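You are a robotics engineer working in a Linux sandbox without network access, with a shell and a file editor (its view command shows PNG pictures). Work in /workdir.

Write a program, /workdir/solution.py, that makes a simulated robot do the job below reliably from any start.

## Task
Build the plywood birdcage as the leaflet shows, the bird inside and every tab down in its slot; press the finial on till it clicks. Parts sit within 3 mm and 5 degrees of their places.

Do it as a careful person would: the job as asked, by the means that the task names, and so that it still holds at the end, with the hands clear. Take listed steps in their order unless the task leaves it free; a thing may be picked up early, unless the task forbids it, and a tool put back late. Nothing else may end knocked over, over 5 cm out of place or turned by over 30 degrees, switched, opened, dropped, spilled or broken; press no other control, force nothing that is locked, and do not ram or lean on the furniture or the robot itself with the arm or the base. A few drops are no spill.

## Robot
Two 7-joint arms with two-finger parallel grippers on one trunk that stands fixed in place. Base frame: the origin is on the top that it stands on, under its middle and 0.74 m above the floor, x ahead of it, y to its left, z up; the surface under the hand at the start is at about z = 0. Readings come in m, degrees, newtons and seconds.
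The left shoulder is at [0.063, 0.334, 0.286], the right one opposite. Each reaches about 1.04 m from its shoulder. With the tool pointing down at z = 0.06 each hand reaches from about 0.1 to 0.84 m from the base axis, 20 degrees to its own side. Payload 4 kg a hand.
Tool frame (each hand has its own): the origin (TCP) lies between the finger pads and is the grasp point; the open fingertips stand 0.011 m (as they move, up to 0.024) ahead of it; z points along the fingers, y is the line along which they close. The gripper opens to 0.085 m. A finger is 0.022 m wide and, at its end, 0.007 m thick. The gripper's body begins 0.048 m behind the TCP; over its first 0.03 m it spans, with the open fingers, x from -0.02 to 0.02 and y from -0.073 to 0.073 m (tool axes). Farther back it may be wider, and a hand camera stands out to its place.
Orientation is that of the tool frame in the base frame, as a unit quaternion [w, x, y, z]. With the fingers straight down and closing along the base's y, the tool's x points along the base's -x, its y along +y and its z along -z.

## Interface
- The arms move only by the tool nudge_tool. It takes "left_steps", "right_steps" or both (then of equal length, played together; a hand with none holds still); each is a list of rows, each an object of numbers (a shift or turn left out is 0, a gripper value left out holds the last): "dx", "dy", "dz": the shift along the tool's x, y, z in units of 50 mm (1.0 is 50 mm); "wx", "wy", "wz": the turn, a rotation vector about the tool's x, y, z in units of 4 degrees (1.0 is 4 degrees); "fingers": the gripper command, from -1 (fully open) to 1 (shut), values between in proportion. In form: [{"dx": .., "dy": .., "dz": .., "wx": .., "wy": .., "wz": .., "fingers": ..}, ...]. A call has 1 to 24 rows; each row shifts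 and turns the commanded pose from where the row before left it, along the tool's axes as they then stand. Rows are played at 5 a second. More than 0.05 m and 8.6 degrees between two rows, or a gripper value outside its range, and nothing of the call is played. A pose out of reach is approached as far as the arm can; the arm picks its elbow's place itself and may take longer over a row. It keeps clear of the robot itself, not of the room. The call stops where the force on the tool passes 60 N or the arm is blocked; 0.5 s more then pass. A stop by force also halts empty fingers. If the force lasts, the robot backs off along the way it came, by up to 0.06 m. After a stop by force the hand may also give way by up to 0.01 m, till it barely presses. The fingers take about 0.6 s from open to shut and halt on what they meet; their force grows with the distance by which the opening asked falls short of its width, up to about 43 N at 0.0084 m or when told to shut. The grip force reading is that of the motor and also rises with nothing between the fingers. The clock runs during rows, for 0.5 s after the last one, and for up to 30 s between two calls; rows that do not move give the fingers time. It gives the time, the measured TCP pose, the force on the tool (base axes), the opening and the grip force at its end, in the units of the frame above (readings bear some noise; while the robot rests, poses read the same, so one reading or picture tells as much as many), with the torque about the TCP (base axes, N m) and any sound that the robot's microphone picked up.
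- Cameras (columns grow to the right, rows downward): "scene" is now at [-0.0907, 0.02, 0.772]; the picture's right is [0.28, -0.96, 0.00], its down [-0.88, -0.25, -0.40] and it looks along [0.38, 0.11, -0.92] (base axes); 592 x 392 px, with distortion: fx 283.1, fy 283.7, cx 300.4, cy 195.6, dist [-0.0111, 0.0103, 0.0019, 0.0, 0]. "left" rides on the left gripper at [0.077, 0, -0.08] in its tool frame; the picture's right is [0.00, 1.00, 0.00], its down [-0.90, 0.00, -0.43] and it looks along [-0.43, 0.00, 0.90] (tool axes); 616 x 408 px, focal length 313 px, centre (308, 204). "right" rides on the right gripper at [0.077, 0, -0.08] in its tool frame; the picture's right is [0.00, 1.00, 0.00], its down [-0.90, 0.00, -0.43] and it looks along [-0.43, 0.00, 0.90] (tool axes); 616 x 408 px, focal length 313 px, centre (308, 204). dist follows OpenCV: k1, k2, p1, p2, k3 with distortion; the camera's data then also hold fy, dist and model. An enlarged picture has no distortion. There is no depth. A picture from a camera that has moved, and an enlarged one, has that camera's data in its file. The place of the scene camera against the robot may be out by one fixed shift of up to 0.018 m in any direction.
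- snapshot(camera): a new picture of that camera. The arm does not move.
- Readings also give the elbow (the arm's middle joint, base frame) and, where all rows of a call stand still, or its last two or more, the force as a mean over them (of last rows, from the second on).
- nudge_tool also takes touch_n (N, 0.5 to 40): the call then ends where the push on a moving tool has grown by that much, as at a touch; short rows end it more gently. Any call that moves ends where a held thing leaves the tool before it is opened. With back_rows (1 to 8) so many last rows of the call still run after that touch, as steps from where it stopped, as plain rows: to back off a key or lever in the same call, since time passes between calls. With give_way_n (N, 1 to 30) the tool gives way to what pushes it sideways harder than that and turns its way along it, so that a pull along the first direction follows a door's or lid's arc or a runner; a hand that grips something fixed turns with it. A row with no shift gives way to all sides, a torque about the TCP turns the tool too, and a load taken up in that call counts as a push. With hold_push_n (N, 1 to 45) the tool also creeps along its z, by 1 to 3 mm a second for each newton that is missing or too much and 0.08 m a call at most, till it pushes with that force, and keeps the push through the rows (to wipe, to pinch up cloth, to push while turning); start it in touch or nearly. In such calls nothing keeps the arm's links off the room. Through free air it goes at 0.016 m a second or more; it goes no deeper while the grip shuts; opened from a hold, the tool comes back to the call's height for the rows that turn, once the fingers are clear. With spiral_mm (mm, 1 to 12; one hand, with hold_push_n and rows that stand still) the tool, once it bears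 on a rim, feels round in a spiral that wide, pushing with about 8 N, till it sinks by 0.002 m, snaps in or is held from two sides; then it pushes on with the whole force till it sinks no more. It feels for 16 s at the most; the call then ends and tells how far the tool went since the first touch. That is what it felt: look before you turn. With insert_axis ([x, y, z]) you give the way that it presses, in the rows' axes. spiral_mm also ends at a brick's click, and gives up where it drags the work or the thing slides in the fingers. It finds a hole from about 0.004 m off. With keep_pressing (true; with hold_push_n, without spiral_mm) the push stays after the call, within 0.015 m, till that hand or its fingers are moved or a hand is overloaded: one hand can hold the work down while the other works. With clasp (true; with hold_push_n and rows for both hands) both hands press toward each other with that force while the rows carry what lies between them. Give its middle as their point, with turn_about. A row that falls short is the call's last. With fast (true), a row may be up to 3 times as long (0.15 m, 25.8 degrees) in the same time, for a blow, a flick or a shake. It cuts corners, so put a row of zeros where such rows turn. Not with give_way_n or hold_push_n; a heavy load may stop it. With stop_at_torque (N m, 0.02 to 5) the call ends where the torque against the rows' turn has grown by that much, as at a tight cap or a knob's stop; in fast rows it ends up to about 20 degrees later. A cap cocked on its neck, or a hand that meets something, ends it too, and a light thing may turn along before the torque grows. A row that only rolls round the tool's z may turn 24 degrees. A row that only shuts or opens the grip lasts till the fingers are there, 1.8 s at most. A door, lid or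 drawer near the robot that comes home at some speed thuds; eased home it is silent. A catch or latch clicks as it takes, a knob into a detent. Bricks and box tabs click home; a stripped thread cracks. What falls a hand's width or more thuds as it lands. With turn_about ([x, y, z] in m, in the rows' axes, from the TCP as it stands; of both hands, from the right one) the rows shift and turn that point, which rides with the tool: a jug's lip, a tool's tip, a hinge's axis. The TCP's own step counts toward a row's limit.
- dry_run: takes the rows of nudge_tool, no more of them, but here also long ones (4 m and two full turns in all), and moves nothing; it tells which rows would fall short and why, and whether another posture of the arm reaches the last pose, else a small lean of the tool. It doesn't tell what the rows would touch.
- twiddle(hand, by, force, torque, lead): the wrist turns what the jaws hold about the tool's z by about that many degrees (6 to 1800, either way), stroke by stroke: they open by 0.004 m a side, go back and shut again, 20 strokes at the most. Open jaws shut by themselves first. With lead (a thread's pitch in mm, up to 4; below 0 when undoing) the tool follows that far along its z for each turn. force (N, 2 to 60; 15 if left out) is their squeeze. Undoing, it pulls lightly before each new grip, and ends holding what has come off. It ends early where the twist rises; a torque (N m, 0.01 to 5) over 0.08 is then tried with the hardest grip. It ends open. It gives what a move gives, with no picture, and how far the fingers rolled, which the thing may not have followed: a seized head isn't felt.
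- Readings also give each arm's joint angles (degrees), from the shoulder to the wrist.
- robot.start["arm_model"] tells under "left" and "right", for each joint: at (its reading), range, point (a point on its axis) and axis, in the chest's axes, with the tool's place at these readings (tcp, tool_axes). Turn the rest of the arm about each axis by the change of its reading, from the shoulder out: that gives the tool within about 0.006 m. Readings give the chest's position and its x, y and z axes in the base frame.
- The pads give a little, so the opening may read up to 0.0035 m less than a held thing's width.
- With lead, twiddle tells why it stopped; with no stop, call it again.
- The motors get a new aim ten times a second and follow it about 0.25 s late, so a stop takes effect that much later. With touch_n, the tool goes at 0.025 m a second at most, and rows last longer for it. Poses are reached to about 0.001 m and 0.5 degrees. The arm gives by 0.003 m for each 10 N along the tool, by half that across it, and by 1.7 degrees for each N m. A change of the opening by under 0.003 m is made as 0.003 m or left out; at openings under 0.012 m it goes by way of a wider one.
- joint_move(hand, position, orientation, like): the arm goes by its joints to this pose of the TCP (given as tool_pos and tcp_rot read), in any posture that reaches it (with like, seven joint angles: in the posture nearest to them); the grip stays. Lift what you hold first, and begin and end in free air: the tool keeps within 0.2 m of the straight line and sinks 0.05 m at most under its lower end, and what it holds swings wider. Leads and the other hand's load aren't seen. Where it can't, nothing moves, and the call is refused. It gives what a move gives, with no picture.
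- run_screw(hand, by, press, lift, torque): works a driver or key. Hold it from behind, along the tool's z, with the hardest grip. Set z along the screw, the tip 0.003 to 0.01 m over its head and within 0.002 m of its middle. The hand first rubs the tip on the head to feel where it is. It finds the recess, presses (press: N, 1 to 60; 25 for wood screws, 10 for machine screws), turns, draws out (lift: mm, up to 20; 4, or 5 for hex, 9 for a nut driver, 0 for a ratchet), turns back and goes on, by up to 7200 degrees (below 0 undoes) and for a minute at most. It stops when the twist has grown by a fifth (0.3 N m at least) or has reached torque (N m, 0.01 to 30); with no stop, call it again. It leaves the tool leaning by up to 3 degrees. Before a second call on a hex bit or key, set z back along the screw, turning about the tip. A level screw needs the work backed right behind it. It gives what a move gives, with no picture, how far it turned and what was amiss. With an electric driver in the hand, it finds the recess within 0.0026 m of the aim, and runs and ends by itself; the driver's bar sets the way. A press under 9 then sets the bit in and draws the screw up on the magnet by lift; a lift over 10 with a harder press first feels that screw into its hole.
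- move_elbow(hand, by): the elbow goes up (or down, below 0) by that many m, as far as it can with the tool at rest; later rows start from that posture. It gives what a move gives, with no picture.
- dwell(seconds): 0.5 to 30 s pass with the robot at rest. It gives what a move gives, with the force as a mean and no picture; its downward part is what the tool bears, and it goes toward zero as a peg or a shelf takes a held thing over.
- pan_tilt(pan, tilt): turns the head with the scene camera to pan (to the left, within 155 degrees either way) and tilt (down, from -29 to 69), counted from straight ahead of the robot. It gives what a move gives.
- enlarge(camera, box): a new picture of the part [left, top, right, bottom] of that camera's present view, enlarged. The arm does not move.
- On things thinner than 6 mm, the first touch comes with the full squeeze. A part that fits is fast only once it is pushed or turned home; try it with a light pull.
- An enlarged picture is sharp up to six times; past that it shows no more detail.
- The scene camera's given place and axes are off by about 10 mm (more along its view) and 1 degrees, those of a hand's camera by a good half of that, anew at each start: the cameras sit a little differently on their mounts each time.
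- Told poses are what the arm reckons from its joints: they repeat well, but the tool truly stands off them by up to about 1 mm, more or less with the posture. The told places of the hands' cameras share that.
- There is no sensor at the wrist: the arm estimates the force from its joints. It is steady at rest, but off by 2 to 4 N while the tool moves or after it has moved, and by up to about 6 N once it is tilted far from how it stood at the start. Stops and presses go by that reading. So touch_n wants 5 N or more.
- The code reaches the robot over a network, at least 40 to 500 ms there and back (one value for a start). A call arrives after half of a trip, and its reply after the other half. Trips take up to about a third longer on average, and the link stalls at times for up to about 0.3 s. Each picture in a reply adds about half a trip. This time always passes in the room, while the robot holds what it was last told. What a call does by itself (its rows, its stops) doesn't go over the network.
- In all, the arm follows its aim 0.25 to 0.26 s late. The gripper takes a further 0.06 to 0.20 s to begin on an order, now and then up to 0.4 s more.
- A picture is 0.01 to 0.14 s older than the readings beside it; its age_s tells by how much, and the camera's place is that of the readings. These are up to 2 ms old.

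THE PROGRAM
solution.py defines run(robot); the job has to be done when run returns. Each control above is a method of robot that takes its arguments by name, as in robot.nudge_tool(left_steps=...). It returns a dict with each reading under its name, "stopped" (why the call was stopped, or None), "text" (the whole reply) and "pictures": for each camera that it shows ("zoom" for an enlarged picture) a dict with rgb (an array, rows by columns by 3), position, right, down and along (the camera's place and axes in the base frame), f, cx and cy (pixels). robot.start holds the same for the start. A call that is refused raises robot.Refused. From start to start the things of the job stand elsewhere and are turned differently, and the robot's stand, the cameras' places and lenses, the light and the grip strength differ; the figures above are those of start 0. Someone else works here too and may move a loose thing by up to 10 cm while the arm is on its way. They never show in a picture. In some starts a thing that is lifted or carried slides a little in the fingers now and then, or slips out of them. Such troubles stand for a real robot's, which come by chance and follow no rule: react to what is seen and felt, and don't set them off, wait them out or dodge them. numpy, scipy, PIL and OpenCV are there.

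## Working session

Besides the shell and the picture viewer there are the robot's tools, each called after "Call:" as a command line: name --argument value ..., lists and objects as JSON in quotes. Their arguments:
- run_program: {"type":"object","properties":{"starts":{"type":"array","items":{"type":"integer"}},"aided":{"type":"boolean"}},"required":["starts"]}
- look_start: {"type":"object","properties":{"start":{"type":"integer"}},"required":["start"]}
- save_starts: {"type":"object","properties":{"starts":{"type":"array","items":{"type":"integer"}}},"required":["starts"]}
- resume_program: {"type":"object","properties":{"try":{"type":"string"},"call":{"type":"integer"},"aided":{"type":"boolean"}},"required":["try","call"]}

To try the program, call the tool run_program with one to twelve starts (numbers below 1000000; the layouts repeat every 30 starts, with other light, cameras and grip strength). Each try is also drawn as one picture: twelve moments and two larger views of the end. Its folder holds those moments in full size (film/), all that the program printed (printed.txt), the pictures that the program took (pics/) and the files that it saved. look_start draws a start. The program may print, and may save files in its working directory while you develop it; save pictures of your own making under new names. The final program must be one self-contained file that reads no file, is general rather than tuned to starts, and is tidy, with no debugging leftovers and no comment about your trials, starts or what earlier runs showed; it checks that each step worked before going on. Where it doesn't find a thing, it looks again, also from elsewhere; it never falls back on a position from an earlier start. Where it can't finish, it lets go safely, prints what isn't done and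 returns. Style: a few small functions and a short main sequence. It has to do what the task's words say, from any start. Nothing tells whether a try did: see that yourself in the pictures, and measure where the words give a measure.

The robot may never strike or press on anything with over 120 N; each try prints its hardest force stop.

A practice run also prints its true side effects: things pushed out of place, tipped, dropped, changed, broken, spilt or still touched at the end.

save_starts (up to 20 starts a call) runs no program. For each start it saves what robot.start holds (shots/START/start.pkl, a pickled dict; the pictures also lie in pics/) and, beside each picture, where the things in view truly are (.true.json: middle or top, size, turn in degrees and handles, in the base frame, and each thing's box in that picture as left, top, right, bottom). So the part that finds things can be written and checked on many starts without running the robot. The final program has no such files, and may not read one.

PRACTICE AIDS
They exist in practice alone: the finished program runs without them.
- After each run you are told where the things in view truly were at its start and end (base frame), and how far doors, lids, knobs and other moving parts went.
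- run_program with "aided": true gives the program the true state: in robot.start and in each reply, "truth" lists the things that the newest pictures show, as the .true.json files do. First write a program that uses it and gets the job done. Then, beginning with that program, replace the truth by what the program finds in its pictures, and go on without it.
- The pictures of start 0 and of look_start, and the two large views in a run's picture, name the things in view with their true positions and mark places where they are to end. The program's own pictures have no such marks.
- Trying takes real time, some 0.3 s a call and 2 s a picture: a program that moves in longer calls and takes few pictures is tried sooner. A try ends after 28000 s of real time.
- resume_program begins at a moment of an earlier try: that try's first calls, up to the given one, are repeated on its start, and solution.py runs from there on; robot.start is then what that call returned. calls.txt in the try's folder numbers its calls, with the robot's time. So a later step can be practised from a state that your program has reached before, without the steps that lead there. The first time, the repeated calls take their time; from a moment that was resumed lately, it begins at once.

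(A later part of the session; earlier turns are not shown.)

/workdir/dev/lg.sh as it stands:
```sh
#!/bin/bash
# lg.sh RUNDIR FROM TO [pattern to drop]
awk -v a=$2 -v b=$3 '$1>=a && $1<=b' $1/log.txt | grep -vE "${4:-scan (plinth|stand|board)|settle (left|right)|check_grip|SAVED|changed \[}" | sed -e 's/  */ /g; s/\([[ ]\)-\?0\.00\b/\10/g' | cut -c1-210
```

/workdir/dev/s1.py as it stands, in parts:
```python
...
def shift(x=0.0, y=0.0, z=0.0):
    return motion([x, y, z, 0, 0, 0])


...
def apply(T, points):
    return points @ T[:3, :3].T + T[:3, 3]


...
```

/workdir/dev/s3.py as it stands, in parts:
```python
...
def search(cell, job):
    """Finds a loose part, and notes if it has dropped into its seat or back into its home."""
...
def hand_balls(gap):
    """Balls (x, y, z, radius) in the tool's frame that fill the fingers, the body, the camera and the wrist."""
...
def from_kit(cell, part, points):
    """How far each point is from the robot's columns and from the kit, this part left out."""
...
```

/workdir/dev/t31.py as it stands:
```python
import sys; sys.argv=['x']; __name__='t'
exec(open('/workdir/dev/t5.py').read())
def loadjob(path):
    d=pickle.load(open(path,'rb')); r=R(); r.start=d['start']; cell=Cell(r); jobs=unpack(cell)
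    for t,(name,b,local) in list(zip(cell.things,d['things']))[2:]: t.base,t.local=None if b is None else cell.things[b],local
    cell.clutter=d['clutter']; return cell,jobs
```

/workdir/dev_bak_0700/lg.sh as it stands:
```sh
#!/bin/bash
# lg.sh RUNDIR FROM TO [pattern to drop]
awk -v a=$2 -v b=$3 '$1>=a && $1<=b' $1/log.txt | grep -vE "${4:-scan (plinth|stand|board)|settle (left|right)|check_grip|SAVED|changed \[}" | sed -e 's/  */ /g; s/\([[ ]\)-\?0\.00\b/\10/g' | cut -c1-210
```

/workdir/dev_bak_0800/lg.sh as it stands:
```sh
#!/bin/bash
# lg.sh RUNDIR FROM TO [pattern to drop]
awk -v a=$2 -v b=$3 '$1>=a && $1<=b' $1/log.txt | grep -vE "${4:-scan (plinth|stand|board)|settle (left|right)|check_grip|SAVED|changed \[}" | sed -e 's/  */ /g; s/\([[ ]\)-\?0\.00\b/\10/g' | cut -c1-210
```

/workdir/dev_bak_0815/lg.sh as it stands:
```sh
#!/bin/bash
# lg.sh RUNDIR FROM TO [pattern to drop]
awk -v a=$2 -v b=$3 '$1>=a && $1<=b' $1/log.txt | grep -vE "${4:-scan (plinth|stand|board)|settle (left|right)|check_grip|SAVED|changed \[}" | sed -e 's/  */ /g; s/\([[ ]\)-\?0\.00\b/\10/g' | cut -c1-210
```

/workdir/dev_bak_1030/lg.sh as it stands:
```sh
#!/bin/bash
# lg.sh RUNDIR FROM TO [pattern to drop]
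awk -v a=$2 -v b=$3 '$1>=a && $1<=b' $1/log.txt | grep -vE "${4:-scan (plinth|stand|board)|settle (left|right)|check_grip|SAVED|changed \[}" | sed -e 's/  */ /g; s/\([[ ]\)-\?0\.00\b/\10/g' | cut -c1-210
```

View /tmp/m.png

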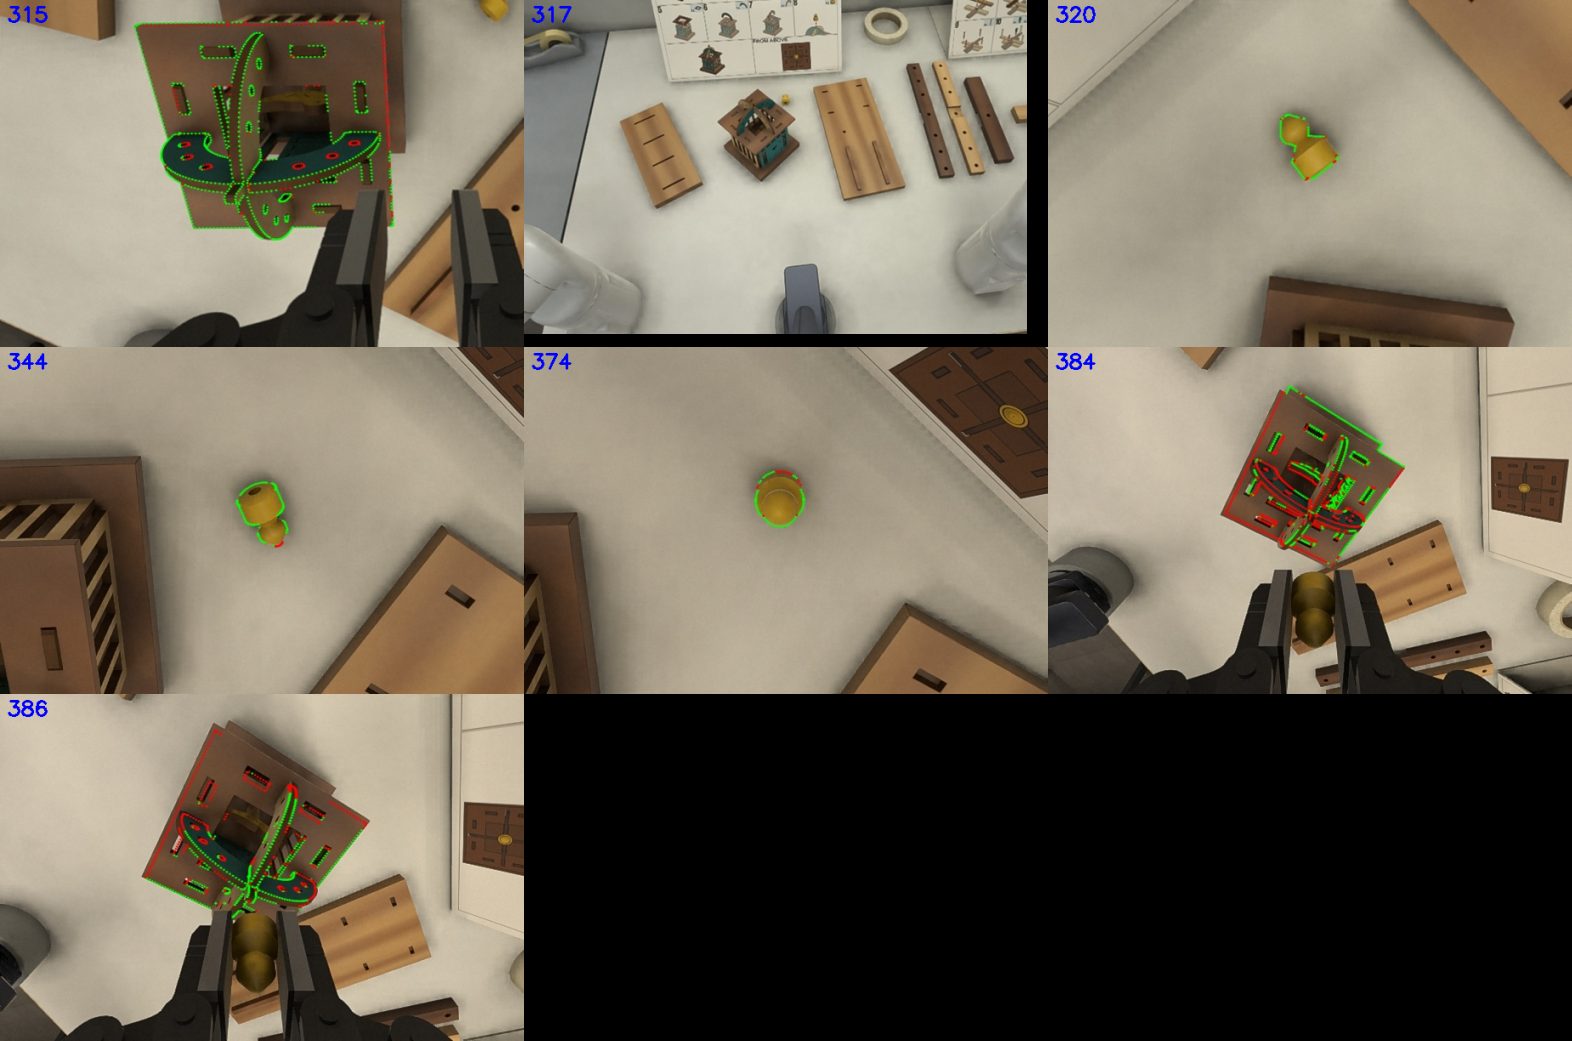

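```bash
cd /workdir; cat > dev/t40.py <<'E'
import sys,re; A=sys.argv[1:]
exec(open('/workdir/dev/t31.py').read())
run,k,a,b=A[0],int(A[1]),int(A[2]),int(A[3])
cell,jobs=loadjob(f'/workdir/runs/{run}/job{k}.pkl')
last={}
for l in open(f'/workdir/runs/{run}/trace.txt'):
    w=l.split(); n=int(w[0]); side=w[3]
    v=[float(x) for x in re.search(r'\[(.*?)\]',l).group(1).split()]
    T=shift(*np.array(v[:3])/1000); T[:3,:3]=Rotation.from_euler('xyz',v[3:],degrees=True).as_matrix()
    gap=float(re.search(r'gap ([\d.]+)',l).group(1))
    if a<=n<=b and side in last:
        P=last[side]; B=hand_balls(gap)
        up=[shift(z=z)@P for z in np.arange(0,max(0.001,T[2,3]-P[2,3]),0.01)] if T[2,3]>P[2,3] else [shift(z=z)@T for z in np.arange(0,max(0.001,P[2,3]-T[2,3]),0.01)]
        c=np.array([apply(U,B[:,:3]) for U in up]); d=(from_kit(cell,jobs[k].part,c)-B[:,3])*1000
        i=np.unravel_index(d.argmin(),d.shape)
        if d.min()<8: print(n,side,w[4],v,'clear %.1f'%d.min(),'ball',(B[i[1]]*1000).round().tolist(),'at z %.0f'%(up[i[0]][2,3]*1000))
    last[side]=T
E
python3 dev/t40.py 040_start4 8 316 383; echo; python3 dev/t40.py 040_start9 8 305 389; echo;  grep -n "SAVED job 8" runs/040_start{9,24}/log.txt;  python3 dev/t40.py 040_start24 8 305 480
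```

```text
328 l 6 [475.1, 2.4, 27.6, -179.89, -20.17, 178.7] clear 7.6 ball [77.0, 28.0, -88.0, 23.0] at z 28
329 l 3 [475.6, 2.4, 25.5, -179.89, -20.15, 178.7] clear 6.3 ball [77.0, 28.0, -88.0, 23.0] at z 26
330 l 1 [476.6, 2.1, 26.3, -179.91, -20.03, 178.82] clear 6.3 ball [77.0, 28.0, -88.0, 23.0] at z 26
331 l 4 [475.5, 3.1, 54.0, -179.91, -20.15, 178.82] clear 7.4 ball [77.0, 28.0, -88.0, 23.0] at z 26
336 l 4 [446.0, -5.6, 51.1, -179.94, -19.87, 60.2] clear -5.4 ball [0.0, -50.0, -63.0, 22.0] at z 51
337 l 12 [447.1, -6.2, 26.7, -179.94, -19.87, 60.2] clear -4.2 ball [0.0, -50.0, -63.0, 22.0] at z 47
338 l 1 [447.2, -6.2, 26.6, -179.94, -19.87, 60.2] clear 5.2 ball [77.0, -28.0, -88.0, 23.0] at z 27
339 l 3 [440.0, -18.9, 69.0, 179.88, -19.9, 60.33] clear -4.3 ball [0.0, -50.0, -63.0, 22.0] at z 57
340 l 23 [318.6, 633.3, 335.9, -179.9, -0.05, 49.69] clear 4.3 ball [0.0, -50.0, -63.0, 22.0] at z 69
356 l 6 [446.4, -8.7, 27.4, 179.41, 35.43, -118.45] clear 3.7 ball [0.0, 50.0, -63.0, 22.0] at z 57
359 l 4 [446.4, -8.8, 54.5, 179.52, 35.37, -118.41] clear 7.1 ball [0.0, 50.0, -63.0, 22.0] at z 46
360 l 1 [447.3, -9.9, 55.0, -179.84, 35.61, -118.14] clear 3.8 ball [0.0, 50.0, -63.0, 22.0] at z 54
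361 l 18 [459.4, -9.2, 279.5, -129.57, 8.17, -47.46] clear 4.7 ball [0.0, 50.0, -63.0, 22.0] at z 65
363 l 13 [473.7, -9.0, 45.3, 179.4, -66.79, 30.8] clear -4.6 ball [0.0, -50.0, -63.0, 22.0] at z 85
364 l 12 [474.1, -8.5, 22.9, -179.0, -66.63, 28.88] clear 5.3 ball [0.0, -50.0, -63.0, 22.0] at z 33
365 l 3 [474.5, -8.9, 20.3, 179.34, -65.43, 30.18] clear 5.6 ball [0.0, -50.0, -63.0, 22.0] at z 20
366 l 1 [474.4, -9.1, 20.3, 179.36, -65.17, 30.26] clear 5.8 ball [0.0, -50.0, -63.0, 22.0] at z 20
367 l 3 [437.5, -29.9, 34.1, 179.88, -66.58, 30.18] clear 5.8 ball [0.0, -50.0, -63.0, 22.0] at z 20
368 l 1 [439.4, -29.6, 39.3, 179.66, -65.3, 29.94] clear -2.4 ball [0.0, -50.0, -63.0, 22.0] at z 34
369 l 14 [395.2, 203.1, 303.8, -148.62, -31.78, 31.55] clear -12.2 ball [0.0, -50.0, -63.0, 22.0] at z 89

305 l 1 [223.2, 11.8, 170.0, -179.88, 0.32, 39.52] clear -2.9 ball [0.0, 9.0, 6.0, 10.0] at z 169
306 l 7 [223.1, 12.3, 160.5, -179.81, 0.18, 39.62] clear -1.9 ball [0.0, 9.0, 6.0, 10.0] at z 160
307 l 1 [223.2, 12.3, 160.4, -179.81, 0.18, 39.52] clear 4.2 ball [8.0, -12.0, 21.0, 4.0] at z 160
308 l 3 [223.2, 11.9, 205.6, -179.92, 0.22, 39.52] clear 4.2 ball [8.0, -12.0, 21.0, 4.0] at z 160
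333 r 1 [409.6, 160.7, 24.3, 179.68, -0.32, 90.0] clear 3.4 ball [0.0, -23.0, 5.0, 10.0] at z 24
334 r 3 [409.5, 160.0, 69.9, 179.68, -0.32, 90.0] clear 3.4 ball [0.0, -23.0, 5.0, 10.0] at z 24
346 l 6 [409.9, 170.2, 27.8, 179.79, 34.64, 89.59] clear 2.2 ball [0.0, -23.0, 5.0, 10.0] at z 28
347 l 3 [410.1, 170.4, 25.4, 179.88, 34.72, 89.62] clear 1.5 ball [0.0, -23.0, 5.0, 10.0] at z 25
348 l 1 [411.5, 170.6, 26.3, 179.85, 34.79, 89.78] clear 5.5 ball [0.0, -20.0, -10.0, 13.0] at z 25
349 l 4 [409.4, 170.4, 54.2, -179.81, 34.72, 90.06] clear 6.9 ball [0.0, -20.0, -10.0, 13.0] at z 26
354 l 13 [399.5, 102.3, 44.9, -179.86, -66.71, 60.28] clear -12.7 ball [0.0, 0.0, -115.0, 48.0] at z 65
355 l 12 [400.0, 103.5, 19.9, 179.79, -67.08, 60.04] clear -9.6 ball [0.0, 0.0, -155.0, 48.0] at z 40
356 l 1 [400.0, 103.5, 19.8, -180.0, -67.12, 59.9] clear -0.9 ball [0.0, 0.0, -155.0, 48.0] at z 20
357 l 3 [379.3, 67.2, 35.7, 179.77, -66.96, 60.17] clear -6.1 ball [0.0, 0.0, -155.0, 48.0] at z 30
358 l 14 [397.7, 82.3, 278.7, -144.08, -23.01, 16.3] clear -9.3 ball [0.0, -50.0, -63.0, 22.0] at z 86

runs/040_start9/log.txt:267:310   606  SAVED job 8 at call 310
runs/040_start24/log.txt:266:300   558  SAVED job 8 at call 300
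311 r 6 [364.8, -126.7, 38.2, 179.98, -45.15, 114.49] clear 0.8 ball [-8.0, -19.0, 20.0, 4.0] at z 38
312 r 1 [364.8, -126.7, 38.2, 179.9, -45.07, 114.52] clear 0.8 ball [-8.0, -19.0, 20.0, 4.0] at z 38
313 r 3 [377.7, -155.7, 69.9, 179.9, -45.07, 114.52] clear 0.8 ball [-8.0, -19.0, 20.0, 4.0] at z 38
328 l 6 [353.7, -103.6, 30.6, -179.9, 0.06, -65.76] clear 3.4 ball [8.0, 17.0, 20.0, 4.0] at z 31
329 l 1 [353.7, -103.4, 30.6, -179.9, 0.06, -65.76] clear 3.6 ball [8.0, 17.0, 20.0, 4.0] at z 31
330 l 3 [352.9, -103.2, 75.3, -179.9, 0.06, -65.76] clear 3.6 ball [8.0, 17.0, 20.0, 4.0] at z 31
342 r 6 [355.9, -107.2, 28.7, -179.84, 33.11, -63.95] clear 4.2 ball [0.0, 23.0, 5.0, 10.0] at z 29
343 r 3 [356.4, -107.5, 25.6, -179.84, 33.11, -63.95] clear 2.0 ball [0.0, 23.0, 5.0, 10.0] at z 26
344 r 1 [356.4, -108.0, 26.3, -179.95, 33.05, -63.98] clear 4.3 ball [0.0, 16.0, 6.0, 10.0] at z 26
345 r 4 [356.4, -107.6, 54.6, -179.84, 33.11, -63.95] clear 4.1 ball [0.0, 16.0, 6.0, 10.0] at z 26
349 r 12 [416.3, -89.3, 26.1, 179.84, 45.08, -59.8] clear -4.0 ball [77.0, 0.0, -88.0, 23.0] at z 26
350 r 1 [415.8, -90.2, 25.9, 179.84, 45.08, -59.8] clear -4.2 ball [77.0, 0.0, -88.0, 23.0] at z 26
351 r 3 [431.6, -117.7, 58.5, 179.91, 44.99, -59.77] clear -4.2 ball [77.0, 0.0, -88.0, 23.0] at z 26
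360 r 6 [420.1, -97.4, 24.8, 179.98, -55.15, 119.59] clear 3.3 ball [0.0, -27.0, -11.0, 13.0] at z 25
361 r 3 [420.2, -98.0, 22.4, 179.98, -55.15, 119.59] clear 0.9 ball [0.0, -27.0, -11.0, 13.0] at z 22
362 r 1 [420.2, -98.0, 22.9, -179.93, -55.24, 119.54] clear 0.6 ball [0.0, -20.0, -10.0, 13.0] at z 22
363 r 4 [420.3, -97.2, 52.7, -180.0, -54.97, 119.64] clear 1.1 ball [0.0, -20.0, -10.0, 13.0] at z 23
367 r 12 [425.1, -88.5, 24.9, -179.93, 46.61, -30.01] clear 5.2 ball [0.0, 20.0, -10.0, 13.0] at z 25
368 r 1 [424.9, -88.6, 24.8, -179.93, 46.61, -30.01] clear 2.0 ball [0.0, 23.0, 5.0, 10.0] at z 25
369 r 3 [453.3, -104.7, 56.1, -179.93, 46.61, -30.01] clear 2.0 ball [0.0, 23.0, 5.0, 10.0] at z 25
377 l 5 [410.3, -80.0, 69.6, 179.87, 0.44, -31.8] clear 2.0 ball [0.0, -50.0, -63.0, 22.0] at z 70
379 l 1 [410.6, -81.4, 66.0, 179.97, -0.36, -27.54] clear -2.7 ball [0.0, -50.0, -63.0, 22.0] at z 66
380 l 1 [410.0, -80.2, 65.0, -179.94, 0.25, -27.54] clear -3.9 ball [0.0, -50.0, -63.0, 22.0] at z 65
381 l 5 [411.0, -80.8, 30.6, -179.78, 0.05, -26.96] clear -10.0 ball [0.0, -50.0, -63.0, 22.0] at z 51
382 l 1 [411.1, -80.8, 30.6, -179.75, -0.06, -26.96] clear -3.1 ball [0.0, -50.0, -63.0, 22.0] at z 31
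383 l 3 [410.6, -79.8, 74.6, -179.95, -0.22, -27.07] clear -10.0 ball [0.0, -50.0, -63.0, 22.0] at z 51
384 l 13 [371.6, 205.7, 289.5, 179.77, -0.11, 3.67] clear 2.7 ball [0.0, -36.0, -32.0, 17.0] at z 75
429 l 8 [354.4, 3.0, 197.8, -179.93, 0.15, -38.64] clear 8.0 ball [0.0, -13.0, 21.0, 4.0] at z 198
430 l 7 [354.5, 2.8, 197.8, -179.92, -0.22, -38.68] clear 7.9 ball [0.0, -13.0, 21.0, 4.0] at z 198
431 l 3 [354.2, 3.1, 212.1, 179.92, 0.22, -38.65] clear 7.9 ball [0.0, -13.0, 21.0, 4.0] at z 198
```

```bash
cd /workdir; grep -E "plan|TROUBLE|let_go|sits_right|best plinth|!" runs/040_start24/log.txt | awk '$1>=300 && $1<=520' | sed -e 's/  */ /g' | cut -c1-170 | head -70; echo; grep -E "plan|TROUBLE|let_go|sits_right|best plinth|!" runs/040_start9/log.txt | awk '$1>=300 && $1<=420' | sed -e 's/  */ /g' | cut -c1-170 | head -50
```

```text
300 558 best plinth [0.82] moved 0.7 [356.12 2.71 0.26 0.00 -0.01 -67.67]
300 558 sits_right TrueTRUE spiked arch-est [-0.10 0.28 -0.26] yaw -158.0 tilt 0 calls 2
304 569 plan job NONE calls 0
304 569 plan raise NONE calls 0
304 569 plan lay0 finial right k6 seat [404.62 -70.68 11.09 180.00 78.00 120.00] on None calls 0
311 596 TROUBLE the fingers did not get down to the finial
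311 596 TROUBLE the fingers did not get down to the finial
317 609 best plinth [0.76 0.76] moved 2.1 [354.10 2.98 -0.39 0.02 -0.01 -67.81]
319 618 plan job NONE calls 0
319 618 plan raise NONE calls 0
319 618 plan lay0 NONE calls 0
319 618 plan lay1 finial left k1 seat [444.62 -70.68 11.09 180.00 78.00 120.00] on None calls 0
328 650 TROUBLE the fingers did not get down to the finial
328 650 TROUBLE the fingers did not get down to the finial
334 660 best plinth [0.75 0.75] moved 2.2 [353.97 2.84 -0.36 0.02 -0.01 -67.54]
336 669 plan job NONE calls 0
336 669 plan raise NONE calls 0
336 669 plan lay0 finial right k7 seat [404.62 -70.68 11.09 180.00 78.00 120.00] on None calls 0
351 706 let_go TRUE finial-est [2.58 -4.54 -0.20] yaw -112.0 tilt 102 calls 2
353 711 plan job NONE calls 0
353 711 plan raise finial right k2 seat [410.00 -80.00 4.00 0.00 0.00 150.00] on None calls 0
369 762 let_go TRUE finial-est [-0.00 0.00 -3.90] yaw -15.0 tilt 0 calls 2
371 767 plan job finial left k0 seat [356.10 2.72 162.26 -0.00 0.01 142.33] on spiked arch calls 0
381 798 TROUBLE the fingers did not get down to the finial
381 798 TROUBLE the fingers did not get down to the finial
387 809 best plinth [0.76 0.76] moved 1.5 [354.72 3.21 -0.21 0.01 -0.02 -67.93]
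390 819 plan job finial left k0 seat [356.10 2.72 162.26 -0.01 0.00 82.33] on spiked arch calls 0
397 846 TROUBLE the finial is not where it was
403 857 best plinth [0.75 0.75] moved 1.5 [354.68 3.23 -0.20 0.01 -0.02 -67.96]
412 879 plan job finial left k0 seat [356.10 2.72 162.26 -0.00 0.01 142.33] on spiked arch calls 0
424 911 best plinth [0.54 0.54] moved 1.7 [354.81 2.62 1.16 0.02 -0.02 -68.47]
426 914 best plinth [0.46] moved 0.5 [354.55 2.84 1.58 0.00 -0.01 -68.59]
433 922 best plinth [0.41] moved 0.0 [354.55 2.84 1.58 0.00 -0.01 -68.59]
433 922 TROUBLE the plinth is not where it was
437 931 best plinth [0.75 0.75] moved 0.4 [354.74 3.16 -0.21 0.01 -0.02 -67.89]
440 941 best plinth [0.52 0.52] moved 1.1 [354.83 2.46 1.02 0.02 -0.02 -68.33]
442 945 best plinth [0.42] moved 0.0 [354.83 2.46 1.02 0.02 -0.02 -68.33]
442 945 TROUBLE the plinth is not where it was
446 954 best plinth [0.75 0.75] moved 0.7 [354.71 3.15 -0.20 0.01 -0.02 -67.87]
449 965 best plinth [0.52 0.52] moved 1.1 [354.76 2.52 1.13 0.01 -0.03 -68.37]
451 969 best plinth [0.45] moved 0.0 [354.76 2.52 1.13 0.01 -0.03 -68.37]
451 969 TROUBLE the plinth is not where it was
455 977 best plinth [0.75 0.75] moved 0.7 [354.72 3.15 -0.20 0.01 -0.02 -67.87]
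458 988 best plinth [0.49 0.49] moved 1.2 [354.68 1.93 0.99 0.02 -0.02 -68.32]
460 993 best plinth [0.45] moved 0.0 [354.68 1.93 0.99 0.02 -0.02 -68.32]
460 993 TROUBLE the plinth is not where it was
464 1001 best plinth [0.74 0.74] moved 1.3 [354.71 3.22 -0.18 0.01 -0.01 -67.72]
468 1013 best plinth [0.51 0.51] moved 1.1 [354.89 2.55 0.83 0.01 -0.02 -68.36]
470 1017 best plinth [0.44] moved 0.0 [354.89 2.55 0.83 0.01 -0.02 -68.36]
470 1017 TROUBLE the plinth is not where it was
474 1026 best plinth [0.74 0.74] moved 0.7 [354.73 3.23 -0.19 0.01 -0.01 -67.74]
475 1032 ! nudge_tool heard: thud | stopped in row 8 (left hand): the held thing left the tool; the commanded pose is now the measured one [[-0.3, 0.5, 0.5]] []
475 1032 TROUBLE a part slipped out of the left hand
480 1038 best plinth [0.74 0.74] moved 0.7 [354.70 3.23 -0.19 0.01 -0.01 -67.72]
487 1052 plan job NONE calls 0
487 1052 plan raise NONE calls 0
487 1052 plan lay0 finial left k4 seat [379.32 285.38 11.09 -180.00 78.00 30.00] on None calls 0
502 1093 let_go TRUE finial-est [-0.54 0.42 -0.20] yaw 159.0 tilt 102 calls 2
504 1097 plan job NONE calls 0
504 1097 plan raise finial right k2 seat [170.00 160.00 4.00 0.00 0.00 0.00] on None calls 0

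308 604 let_go TRUE spiked arch-est [-0.67 -0.79 -0.22] yaw -140.0 tilt 0 calls 2
310 606 best plinth [0.81] moved 0.8 [236.47 23.04 0.15 -0.00 -0.00 -50.45]
310 606 sits_right TrueTRUE spiked arch-est [-0.47 -0.06 -0.15] yaw -140.0 tilt 0 calls 2
315 618 plan job NONE calls 0
315 618 plan raise NONE calls 0
315 618 plan lay0 finial right k1 seat [410.00 149.24 11.09 180.00 78.00 -90.00] on None calls 0
334 683 let_go TRUE finial-est [-0.00 1.16 -0.20] yaw 142.0 tilt 102 calls 2
339 697 plan job NONE calls 0
339 697 plan raise finial left k5 seat [410.00 120.00 4.00 0.00 0.00 60.00] on None calls 0
357 751 let_go TRUE finial-est [-0.00 1.00 -3.90] yaw -136.0 tilt 0 calls 2
360 758 plan job finial right k0 seat [236.47 23.06 162.15 0.00 -0.00 -110.45] on spiked arch calls 0
373 794 best plinth [0.54 0.30] moved 6.9 [231.53 19.38 3.22 -0.01 0.02 -55.89]
375 798 best plinth [0.47] moved 2.6 [230.71 17.65 1.44 -0.01 -0.01 -55.52]
382 806 best plinth [0.46] moved 0.6 [231.22 18.02 1.34 -0.00 -0.01 -55.23]
389 814 best plinth [0.43] moved 0.0 [231.22 18.02 1.34 -0.00 -0.01 -55.23]
389 814 TROUBLE the plinth is not where it was
393 824 best plinth [0.66 0.65] moved 5.0 [235.72 20.11 0.27 0.01 0.00 -55.75]
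396 835 best plinth [0.58 0.58] moved 4.6 [231.47 20.52 3.91 -0.00 0.01 -55.25]
398 839 best plinth [0.49] moved 3.6 [230.73 18.01 1.42 -0.00 -0.02 -55.01]
403 847 ! nudge_tool heard: snap [[1.3, 1.4, 1.0]] []
406 849 best plinth [0.34] moved 0.0 [230.73 18.01 1.42 -0.00 -0.02 -55.01]
406 849 TROUBLE the plinth is not where it was
411 860 best plinth [0.61 0.61] moved 5.9 [236.35 19.73 0.25 0.01 -0.01 -56.76]
414 871 best plinth [0.34 0.26] moved 0.0 [230.73 18.01 0.00 0.00 0.00 -55.01]
414 871 TROUBLE the plinth is not where it was
418 883 best plinth [0.61 0.61] moved 5.8 [236.27 19.75 0.29 0.01 -0.00 -56.81]
```

```bash
cd /workdir; grep -E "TROUBLE|SAVED|!|plan " runs/040_start13/log.txt | sed -e 's/  */ /g' | cut -c1-170 | head -24; echo; grep -E "TROUBLE|SAVED|!|plan " runs/040_start8/log.txt | sed -e 's/  */ /g' | cut -c1-170 | head -40; echo;  grep -E "TROUBLE|SAVED|!|plan " runs/040_start16/log.txt | sed -e 's/  */ /g' | cut -c1-170 | head -40
```

```text
 63 129 SAVED job 0 at call 63
 64 129 plan job bird right k0 seat [299.37 200.83 18.00 0.00 0.00 -79.78] on plinth calls 0
 90 182 SAVED job 1 at call 90
 94 193 plan job door left k28 seat [258.55 193.10 17.87 -0.00 0.01 100.30] on plinth calls 0
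123 242 SAVED job 2 at call 123
127 253 plan job side right k10 seat [306.34 159.04 18.11 0.00 -0.01 10.34] on plinth calls 0
266 462 TROUBLE the side does not go in
273 476 plan job side right k6 seat [307.02 158.14 18.53 -0.00 0.00 -169.32] on plinth calls 0
299 530 plan job side right k0 seat [303.74 155.02 18.66 0.02 0.00 -170.71] on plinth calls 0
312 558 TROUBLE the side met nothing beside its seat
324 594 TROUBLE the side met nothing beside its seat
334 624 TROUBLE the side met nothing beside its seat
345 657 TROUBLE the side met nothing beside its seat
366 701 plan job side right k1 seat [304.88 155.09 18.53 0.01 -0.01 -170.51] on plinth calls 0
376 724 TROUBLE the side was missed
376 724 TROUBLE the side was missed
388 759 plan job side right k0 seat [304.39 154.49 18.25 0.02 0.12 -170.60] on plinth calls 0
399 779 TROUBLE the side was missed
399 779 TROUBLE the side was missed
406 793 plan job side right k1 seat [304.40 154.69 18.11 0.03 -0.01 -170.75] on plinth calls 0
413 815 TROUBLE the side is not in its place
422 840 plan job NONE calls 0
422 840 plan raise NONE calls 0
422 840 plan lay0 NONE calls 0

 60 126 SAVED job 0 at call 60
 61 126 plan job bird left k3 seat [308.42 79.17 18.00 0.00 0.00 -98.15] on plinth calls 0
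 90 178 SAVED job 1 at call 90
 94 189 plan job door left k21 seat [265.31 84.39 17.88 0.00 0.02 -97.97] on plinth calls 0
118 230 SAVED job 2 at call 118
122 242 plan job side right k0 seat [301.38 35.61 17.94 0.01 -0.03 -7.99] on plinth calls 0
148 290 SAVED job 3 at call 148
152 303 plan job side right k0 seat [314.05 120.75 18.73 0.05 -0.07 -8.19] on plinth calls 0
278 494 TROUBLE the side does not go in
284 506 plan job side right k0 seat [314.70 121.77 17.89 0.00 0.00 -8.90] on plinth calls 0
310 559 SAVED job 4 at call 310
314 573 plan job side right k0 seat [349.60 73.51 17.87 0.02 0.08 -98.89] on plinth calls 0
341 621 SAVED job 5 at call 341
344 629 plan job roof frame left k2 seat [307.37 80.65 108.22 0.03 -0.00 -98.70] on plinth calls 0
356 655 ! nudge_tool heard: thud | stopped in row 11 (left hand): the held thing left the tool; the commanded pose is now the measured one [[0.4, -0.1, 0.0]] []
356 655 TROUBLE a part slipped out of the left hand
366 678 plan job roof frame left k0 seat [307.37 80.65 108.22 -0.03 0.00 81.30] on plinth calls 0
394 767 SAVED job 6 at call 394
398 778 plan job slotted arch left k3 seat [308.64 79.89 113.91 -0.00 0.01 -98.65] on roof frame calls 0
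406 795 TROUBLE the slotted arch is not in its place
415 816 plan job NONE calls 0
415 816 plan raise NONE calls 0
415 816 plan lay0 NONE calls 0
415 816 plan lay1 NONE calls 0
415 816 plan job NONE calls 0
415 816 plan raise NONE calls 0
415 816 plan lay0 NONE calls 0
415 816 plan lay1 NONE calls 0
420 859 plan job NONE calls 0
420 859 plan raise NONE calls 0
420 859 plan lay0 NONE calls 0
420 859 plan lay1 NONE calls 0
420 859 plan job NONE calls 0
420 859 plan raise NONE calls 0
420 859 plan lay0 NONE calls 0
420 859 plan lay1 NONE calls 0
425 902 plan job NONE calls 0
425 902 plan raise slotted arch left k18 seat [308.64 79.89 113.91 -0.01 -0.00 171.35] on roof frame calls 0
446 989 plan job slotted arch right k0 seat [308.81 81.09 113.64 0.01 -0.01 -98.44] on roof frame calls 0
473 1038 SAVED job 7 at call 473

 60 130 SAVED job 0 at call 60
 61 130 plan job bird left k3 seat [351.45 20.50 18.00 0.00 0.00 -100.68] on plinth calls 0
 86 181 SAVED job 1 at call 86
 90 193 plan job door left k7 seat [309.67 26.09 17.68 -0.00 0.01 -100.60] on plinth calls 0
116 242 SAVED job 2 at call 116
120 254 plan job side right k2 seat [343.41 -23.26 18.22 0.00 -0.00 -10.63] on plinth calls 0
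131 278 ! nudge_tool stopped in row 4 (right hand): the held thing left the tool; the commanded pose is now the measured one [[0.0, -2.4, 0.9]] []
131 278 TROUBLE a part slipped out of the right hand
131 278 TROUBLE a part slipped out of the right hand
132 279 ! nudge_tool stopped in row 1 (right hand): the held thing left the tool; the commanded pose is now the measured one [[-0.2, -2.7, 0.5]] []
132 279 TROUBLE a part slipped out of the right hand
139 292 plan job side left k6 seat [343.41 -23.26 18.22 0.00 -0.00 -10.63] on plinth calls 0
166 352 SAVED job 3 at call 166
170 366 plan job side left k2 seat [359.01 60.42 18.76 0.02 -0.09 -11.20] on plinth calls 0
290 570 TROUBLE the side does not go in
295 581 plan job side left k3 seat [358.14 60.02 18.60 -0.00 -0.01 -11.05] on plinth calls 0
415 775 TROUBLE the side does not go in
420 784 plan job side right k8 seat [358.72 61.31 18.16 -0.00 -0.01 -10.88] on plinth calls 0
436 827 TROUBLE the side met nothing beside its seat
563 1038 TROUBLE the side does not go in
569 1050 plan job side right k9 seat [358.28 60.68 18.45 -0.00 -0.00 -10.98] on plinth calls 0
576 1070 TROUBLE the side is not in its place
585 1091 plan job NONE calls 0
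585 1091 plan raise side right k2 seat [375.16 226.96 17.94 -0.02 0.02 -67.69] on stand calls 0
606 1156 plan job side right k2 seat [358.28 60.68 18.45 -0.00 -0.00 -10.98] on plinth calls 0
636 1208 SAVED job 4 at call 636
640 1222 plan job side left k2 seat [391.63 11.42 18.91 0.12 0.03 -100.79] on plinth calls 0
665 1268 SAVED job 5 at call 665
668 1276 plan job roof frame left k2 seat [350.40 18.90 108.71 0.05 -0.06 -100.61] on plinth calls 0
700 1334 SAVED job 6 at call 700
704 1349 plan job slotted arch left k1 seat [350.30 18.59 114.37 0.01 0.02 -100.68] on roof frame calls 0
732 1394 SAVED job 7 at call 732
736 1405 plan job spiked arch left k2 seat [350.18 18.56 114.92 0.01 0.02 -10.77] on roof frame calls 0
```

```bash
cd /workdir; dev/lg.sh runs/040_start8 152 215 | cut -c1-190; echo; dev/lg.sh runs/040_start8 284 310 | cut -c1-190
```

```text
152 303 plan job side right k0 seat [314.05 120.75 18.73 0.05 -0.07 -8.19] on plinth calls 0
152 303 pick side
157 316 best stand [0.78 0.77] moved 0.5 [237.84 235.45 0.03 0.02 0.01 -92.88]
159 319 best stand [0.90] moved 1.2 [237.26 235.89 0.98 0 0.05 -92.86]
159 319 scan side 0.79 [0 0 0 0.43 0 0]
159 319 fit side 0.76 [0.14 -0.11 0.07 -0.31 0.06 -0.03] -> [267.10 234.23 19.05 0.12 0.10 -92.90]
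161 321 grasp side
164 326 = gap 0.004 inhand [0.58 0 -0.35 0 0.01 0] J [68, 48, -4, 66, 4, 66, 15] TRUE side-est [0.09 -0.51 -1.05] yaw -93.0 tilt 0 calls 3
164 326 insert side
165 330 carry at [314.60 121.00 260.00 -179.67 0.25 171.85] calls 1
166 330 best plinth [0.78 0.78] moved 0.8 [307.59 78.58 -0.06 0.02 0.01 -98.16]
168 340 lower 7 [4.89 6.71 14.10 0.07 0.49 0.36] [-0.8, 1.7, 3.1] TRUE side-est [0.33 0.01 -1.05] yaw -8.0 tilt 0 calls 1
170 341 best plinth [0.61] moved 0.7 [308.02 78.73 -0.55 -0.01 0 -98.63]
170 341 fit side 0.73 [0 -0.25 0 -0.03 0 0.09] -> [313.47 119.50 42.84 0.09 -0.10 -8.17]
170 341 measure_plate inhand [0.58 -0.20 0.26 0.03 0.01 -0.09] J [47, 40, -23, 86, 18, 57, 97] TRUE side-est [0.61 -0.44 0.16] yaw -8.0 tilt 0 {'afresh': False} calls 4
173 344 settle (0, 0)[0.08 0.51 0.09 -0.03 0 -0.11] calls 2
174 346 lower 7 [-1.23 -0.16 11.79 -0.15 0.11 -0.11] [-2.0, 1.7, 0.4] TRUE side-est [0.81 0.62 -0.24] yaw -9.0 tilt 0 calls 1
175 348 lower 12 [-1.02 1.12 11.49 0.08 0.01 -0.11] [-1.0, 0.6, 1.8] TRUE side-est [0.51 0.55 0.06] yaw -9.0 tilt 0 calls 1
178 354 lower 7 [6.06 6.37 13.69 -0.03 0 -0.11] [0.1, 1.4, 3.0] TRUE side-est [0.71 0.34 -0.14] yaw -9.0 tilt 0 calls 1
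180 355 best plinth [0.65] moved 1.3 [308.04 79.98 -0.05 0 0 -98.81]
180 355 fit side 0.73 [0 0 0 0 0 0.03] -> [314.87 120.80 42.65 0.09 -0.10 -8.72]
180 355 measure_plate inhand [0.58 -0.20 0.45 0.03 0.01 -0.12] J [46, 40, -24, 86, 18, 57, 96] TRUE side-est [0.22 0.25 0.35] yaw -9.0 tilt 0 {'afresh': False} calls 4
182 357 settle (0, 0)[0.27 0.30 -0.30 -0.03 0.01 0.09] calls 1
183 359 lower 7 [-0.12 0.35 11.30 -0.04 0.12 0.09] [0.1, 3.0, 1.1] TRUE side-est [0.50 0.13 -0.25] yaw -9.0 tilt 0 calls 1
184 360 lower 12 [-0.02 0.50 11.20 -0.25 -0.12 0.09] [-0.3, 1.5, 0.8] TRUE side-est [0.54 -0.17 -0.15] yaw -9.0 tilt 0 calls 1
187 366 lower 7 [6.75 5.79 13.00 -0.25 -0.12 0.21] [-1.9, 1.4, 1.5] TRUE side-est [0.04 0.63 0.05] yaw -9.0 tilt 0 calls 1
187 366 regrip side
189 367 scan side 0.11 [-4.00 0 0 0 0 0]
189 367 grasp side
192 371 = gap 0.004 inhand [-0.05 0 0.45 0 -0.48 0] J [46, 40, -25, 83, 18, 61, 97] TRUE side-est [5.42 -1.03 -0.25] yaw -9.0 tilt 0 calls 3
194 375 lower 7 [6.52 5.46 12.90 -0.26 -0.04 0.09] [-2.7, 1.2, 1.4] TRUE side-est [5.25 -1.08 0.15] yaw -9.0 tilt 0 calls 1
196 376 best plinth [0.63] moved 1.0 [308.89 79.85 -0.53 -0.01 0 -99.22]
196 376 fit side 0.48 [0 -0.75 0 -0.09 0 0.65] -> [314.45 121.25 43.45 0.35 -0.22 -8.19]
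196 376 measure_plate inhand [-0.05 -0.62 -0.15 0.09 -0.48 -0.65] J [45, 41, -25, 86, 19, 57, 96] TRUE side-est [4.74 -0.02 -0.45] yaw -9.0 tilt 0 {'afresh': True} calls 11
199 379 settle (0, 0)[-0.12 0.36 -0.02 0.22 -0.11 0.11] calls 2
200 381 lower 7 [-0.53 0.39 14.08 0.22 -0.11 0.11] [-1.0, 2.6, 0.1] TRUE side-est [4.95 0.36 -0.55] yaw -10.0 tilt 0 calls 1
201 382 lower 12 [-0.85 0.44 14.08 0.22 -0.11 0.11] [-1.2, 1.2, 1.1] TRUE side-est [5.25 0.26 -0.55] yaw -10.0 tilt 0 calls 1
204 388 lower 7 [5.58 5.97 14.18 -0.15 0.21 -0.23] [-1.8, 2.6, 3.8] TRUE side-est [4.74 -0.39 -0.65] yaw -10.0 tilt 0 calls 1
206 390 best plinth [0.59] moved 0.9 [308.05 79.63 -0.31 -0.01 0 -98.91]
206 390 fit side 0.47 [0 0.20 0 0.11 0 0.19] -> [315.02 120.91 42.37 -0.04 0.21 -9.26]
206 390 measure_plate inhand [-0.06 -0.57 0.53 -0.01 -0.47 -0.83] J [45, 41, -25, 85, 19, 58, 95] TRUE side-est [5.82 0.08 0.63] yaw -10.0 tilt 0 {'afresh': False} calls 4
209 393 settle (0, 1)[-0.32 1.27 0.27 0.11 -0.24 0.10] calls 2
210 394 lower 7 [-0.17 1.60 13.27 0.11 -0.24 0.10] [-2.8, 2.1, -0.3] TRUE side-est [4.54 -0.68 0.03] yaw -10.0 tilt 0 calls 1
211 396 lower 12 [0.04 1.46 13.17 -0.01 -0.25 0.10] [-1.5, 0.8, 1.5] TRUE side-est [5.35 -0.59 0.13] yaw -9.0 tilt 0 calls 1
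214 402 lower 7 [5.88 6.29 13.17 0.11 -0.24 0.10] [-2.3, 0.9, 3.4] TRUE side-est [4.84 -0.38 0.13] yaw -10.0 tilt 0 calls 1

284 506 best board [0.60 0.56] moved 2.3 [242.08 -133.40 0.83 0 -0.01 -66.65]
284 506 best stand [0.79 0.79] moved 1.8 [237.59 237.51 0.65 0 0.01 -93.43]
284 506 best plinth [0.86 0.86] moved 1.7 [308.46 81.98 0.25 0 -0.01 -98.95]
284 506 plan job side right k0 seat [314.70 121.77 17.89 0 0 -8.90] on plinth calls 0
284 506 pick side
289 524 best stand [0.83 0.83] moved 0.8 [237.80 235.28 0.06 0.01 0 -92.72]
291 527 best stand [0.91] moved 0.4 [237.89 235.08 -0.29 0.01 0.01 -92.88]
291 527 scan side 0.82 [0 0 0 0 0 0]
291 527 fit side 0.75 [0.22 -0.05 0.06 0.08 -0.06 0.09] -> [267.68 233.22 17.83 0.20 0.01 -92.82]
292 529 grasp side
295 534 = gap 0.004 inhand [0.43 0 -0.33 0 -0.08 0] J [67, 48, -6, 66, 5, 66, 15] TRUE side-est [-0.35 0.11 0.56] yaw -93.0 tilt 0 calls 3
295 534 insert side
296 538 carry at [314.40 122.30 259.90 -179.55 0.15 170.71] calls 1
297 538 best plinth [0.79 0.79] moved 0.4 [307.91 80.03 0.11 0 0.01 -99.21]
299 548 lower 7 [5.32 7.08 12.71 0.10 -0.07 0.04] [0.0, 2.5, 3.1] TRUE side-est [0.05 -0.55 0.17] yaw -9.0 tilt 0 calls 1
301 549 best plinth [0.62] moved 1.1 [307.16 80.25 0.87 0.02 0 -98.77]
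301 549 fit side 0.72 [0 -0.09 0 0.12 0 -0.06] -> [314.51 120.88 43.52 0.20 0.38 -9.12]
301 549 measure_plate inhand [0.43 -0.28 -1.12 -0.12 -0.08 0.06] J [46, 40, -23, 86, 17, 57, 97] TRUE side-est [-0.77 0.31 -0.52] yaw -9.0 tilt 0 {'afresh': False} calls 4
305 553 settle (0, 0)[0.65 0.07 -0.06 -0.21 -0.21 0.11] calls 3
306 556 lower 7 [0.75 0.30 0.15 -0.22 -0.09 0.11] [-1.2, 1.2, 1.2] TRUE side-est [-0.29 -0.11 -1.02] yaw -9.0 tilt 0 calls 1
308 558 let_go TRUE side-est [0.45 0.24 -0.87] yaw -9.0 tilt 0 calls 2
310 559 best plinth [0.82] moved 1.4 [308.12 80.02 -0.15 0.02 0.08 -98.89]
310 559 scan side 0.88 [0 0 -0.50 0 0 0]
310 559 fit side 0.96 [-0.31 0.25 0.83 0.08 -0.17 0.25] -> [314.33 121.79 18.24 0.15 -0.20 -8.64]
310 559 sits_right TrueTRUE side-est [-0.57 0.56 0.09] yaw -9.0 tilt 0 calls 2
```

```bash
cd /workdir; dev/lg.sh runs/040_start16 170 215 | cut -c1-190; echo; dev/lg.sh runs/040_start13 127 175 | cut -c1-190
```

```text
170 366 plan job side left k2 seat [359.01 60.42 18.76 0.02 -0.09 -11.20] on plinth calls 0
170 366 pick side
173 376 best stand [0.87 0.87] moved 0.7 [403.58 238.88 0.20 0.01 0 -67.61]
175 379 best stand [0.85] moved 0.6 [403.81 239.09 0.70 0.01 0 -67.68]
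175 379 scan side 0.70 [0 0 0 0 0 0]
175 379 fit side 0.99 [0.13 -0.01 0.05 0.02 -0.03 0.01] -> [431.59 250.35 18.76 0.04 -0.03 -67.67]
176 381 grasp side
179 386 = gap 0.0039 inhand [-0.03 0 0.44 0 0.13 0] J [10, 28, -13, 106, 18, 56, -145] TRUE side-est [-0.35 -0.22 -0.76] yaw -68.0 tilt 0 calls 3
179 386 insert side
182 400 carry at [358.30 60.50 260.90 179.80 -11.90 168.60] calls 3
183 400 best plinth [0.85 0.85] moved 1.0 [350.24 18.74 0.55 0.01 0.02 -101.24]
185 410 lower 7 [5.52 5.59 18.59 -0.29 0.10 -0.16] [1.5, 0.7, 1.5] TRUE side-est [-3.02 0.48 -5.16] yaw -11.0 tilt 3 calls 1
187 411 best plinth [0.99] moved 0.4 [350.23 18.95 0.27 0 0 -101.08]
187 411 fit side 0.77 [0 -0.37 0 0.04 0 0.15] -> [358.31 59.37 42.76 0.28 0.03 -10.84]
187 411 measure_plate inhand [-1.08 -0.39 5.43 0 0.13 -0.15] J [24, 34, -22, 98, 7, 60, 144] TRUE side-est [-2.29 0.84 0.24] yaw -11.0 tilt 3 {'afresh': False} calls 4
190 414 settle (0, 0)[0.23 0.17 -0.21 0.13 -0.10 -0.20] calls 2
191 416 lower 7 [0.43 -0.30 11.89 0.13 -0.10 -0.20] [1.1, 1.2, -0.5] TRUE side-est [-2.57 1.29 -0.16] yaw -11.0 tilt 3 calls 1
192 418 lower 12 [0.47 -0.50 11.59 0.13 -0.10 -0.20] [0.5, 0.8, -1.0] TRUE side-est [-2.57 1.49 0.14] yaw -11.0 tilt 4 calls 1
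195 424 lower 7 [6.34 7.11 13.89 0.27 -0.08 0.13] [1.1, -0.1, -0.9] TRUE side-est [-2.79 1.26 -0.16] yaw -11.0 tilt 4 calls 1
197 426 best plinth [0.99] moved 0.2 [350.40 18.91 0.39 0 0 -100.98]
197 426 fit side 0.74 [0 -0.14 0 -0.06 0 0.02] -> [358.11 59.89 43.48 -0.24 -0.01 -10.77]
197 426 measure_plate inhand [-1.16 -0.45 5.81 0.06 0.13 -0.16] J [22, 34, -23, 99, 7, 60, 144] TRUE side-est [-3.13 0.93 0.52] yaw -11.0 tilt 4 {'afresh': False} calls 4
199 428 settle (0, 0)[0.31 0.23 -0.91 -0.04 0.01 -0.16] calls 1
200 430 lower 7 [0.54 -0.44 10.79 -0.04 0.01 -0.16] [0.8, 0.6, 0.4] TRUE side-est [-2.85 1.36 0.82] yaw -11.0 tilt 4 calls 1
201 432 lower 12 [0.74 -0.52 10.49 -0.03 -0.11 -0.16] [0.3, 2.6, 0.3] TRUE side-est [-2.95 1.47 1.12] yaw -11.0 tilt 5 calls 1
204 438 lower 7 [6.50 6.11 13.79 -0.04 0.01 -0.16] [1.7, -0.4, 1.9] TRUE side-est [-2.95 1.06 0.82] yaw -11.0 tilt 5 calls 1
204 438 regrip side
206 439 scan side 0.09 [-0.40 0 0 0 0 0]
206 439 grasp side
209 443 = gap 0.0039 inhand [0.22 0 -0.35 0 0.11 0] J [20, 33, -25, 97, 8, 62, 144] TRUE side-est [-7.36 0.95 -0.29] yaw -11.0 tilt 0 calls 3
211 448 lower 7 [5.83 5.53 13.10 0.02 0 0.13] [0.7, 2.0, 0.9] TRUE side-est [-7.16 1.55 -0.49] yaw -11.0 tilt 0 calls 1
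213 449 best plinth [0.98] moved 0.5 [349.91 18.99 0.22 0 0 -100.96]
213 449 fit side 0.50 [0 -0.65 0 -0.20 0 0.09] -> [358.65 60.53 43.09 -0.18 0 -10.76]
213 449 measure_plate inhand [0.30 -0.34 -0.74 0.22 0.11 -0.04] J [21, 35, -25, 99, 9, 59, 142] TRUE side-est [-6.67 1.34 -0.09] yaw -11.0 tilt 0 {'afresh': True} calls 11
215 451 settle (0, 0)[0.33 0.10 -0.33 -0.23 0 -0.26] calls 1

127 253 plan job side right k10 seat [306.34 159.04 18.11 0 -0.01 10.34] on plinth calls 0
127 253 pick side
132 266 best stand [0.90 0.90] moved 0.9 [283.00 356.36 0.59 0 0 -88.72]
134 269 best stand [0.95] moved 0.7 [282.58 356.41 1.19 0.01 -0.03 -88.85]
134 269 scan side 0.74 [0 0 0 0 0 0]
134 269 fit side 0.86 [0.01 -0.88 -0.03 -0.50 -0.02 -0.09] -> [251.70 355.79 19.15 -0.49 -0.05 -88.94]
135 271 grasp side
138 276 = gap 0.004 inhand [-0.57 0 0.27 0 0.10 0] J [62, 53, -20, 63, 11, 44, 13] TRUE side-est [-0.25 -0.43 -1.15] yaw -89.0 tilt 1 calls 3
138 276 insert side
140 282 carry at [286.10 155.40 264.40 179.98 -23.86 -169.91] calls 2
141 282 best plinth [0.85 0.85] moved 0.5 [299.08 200.80 0.14 0.01 0 -79.37]
143 293 lower 7 [5.90 -5.76 13.90 0 -0.01 -0.07] [-0.5, -1.0, 1.0] TRUE side-est [0.33 0.06 -1.03] yaw 11.0 tilt 0 calls 1
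145 294 best plinth [0.94] moved 0.6 [298.79 200.45 0.46 0 0 -79.61]
145 294 fit side 0.81 [0 -0.10 0 0.09 0 0.07] -> [306.86 158.76 42.63 0.10 -0.02 11.21]
145 294 measure_plate inhand [-0.73 -0.26 0.63 -0.05 0.10 -0.10] J [47, 54, -19, 62, -3, 82, 131] TRUE side-est [0.13 0.31 -0.63] yaw 11.0 tilt 0 {'afresh': False} calls 4
154 302 settle (0, 0)[0.41 -0.74 -5.54 -0.52 0.04 0.14] calls 8
155 303 lower 7 [-0.67 0.05 10.06 -0.43 0.03 0] [-1.2, 0.3, 2.5] TRUE side-est [1.34 0.62 1.48] yaw 10.0 tilt 2 calls 1
156 305 lower 12 [-1.31 -0.26 8.46 -0.65 0.05 0.05] [-1.6, -0.1, 0.4] TRUE side-est [1.93 0.88 3.08] yaw 10.0 tilt 5 calls 1
159 311 lower 7 [5.58 -5.90 10.69 -0.16 0.23 0.06] [-0.7, 0.3, 6.7] TRUE side-est [2.94 0.52 2.85] yaw 10.0 tilt 5 calls 1
162 313 best plinth [0.93] moved 0.6 [299.09 199.99 0.45 0 0 -79.50]
162 313 fit side 0.45 [0 0.01 0 -0.02 0 0.11] -> [305.32 159.27 43.26 -0.20 0.23 10.45]
162 313 measure_plate inhand [0.42 -0.28 -1.94 0.01 0.10 -0.20] J [47, 54, -20, 62, -2, 82, 130] TRUE side-est [2.54 0.55 0.74] yaw 10.0 tilt 5 {'afresh': False} calls 5
164 316 settle (0, 0)[-0.52 0.21 -0.59 -0.07 0.22 0.03] calls 1
165 317 lower 7 [-1.02 0.17 10.61 -0.20 0.24 -0.05] [-0.2, 1.5, 1.6] TRUE side-est [2.14 1.15 -0.06] yaw 10.0 tilt 5 calls 1
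166 319 lower 12 [-0.69 0.35 10.38 -0.22 -0.24 0.06] [-0.5, 1.8, 1.2] TRUE side-est [2.19 0.97 0.17] yaw 10.0 tilt 5 calls 1
169 325 lower 7 [6.64 -6.20 13.68 -0.22 -0.24 0.06] [-0.4, 1.1, -0.1] TRUE side-est [2.79 1.07 0.87] yaw 10.0 tilt 5 calls 1
169 325 regrip side
171 326 scan side 0.08 [0 0 0 0 0 0]
171 326 grasp side
174 330 = gap 0.004 inhand [0.17 0 -0.32 0 -0.14 0] J [45, 53, -21, 60, -1, 84, 130] TRUE side-est [8.21 1.69 -0.26] yaw 10.0 tilt 0 calls 3
```

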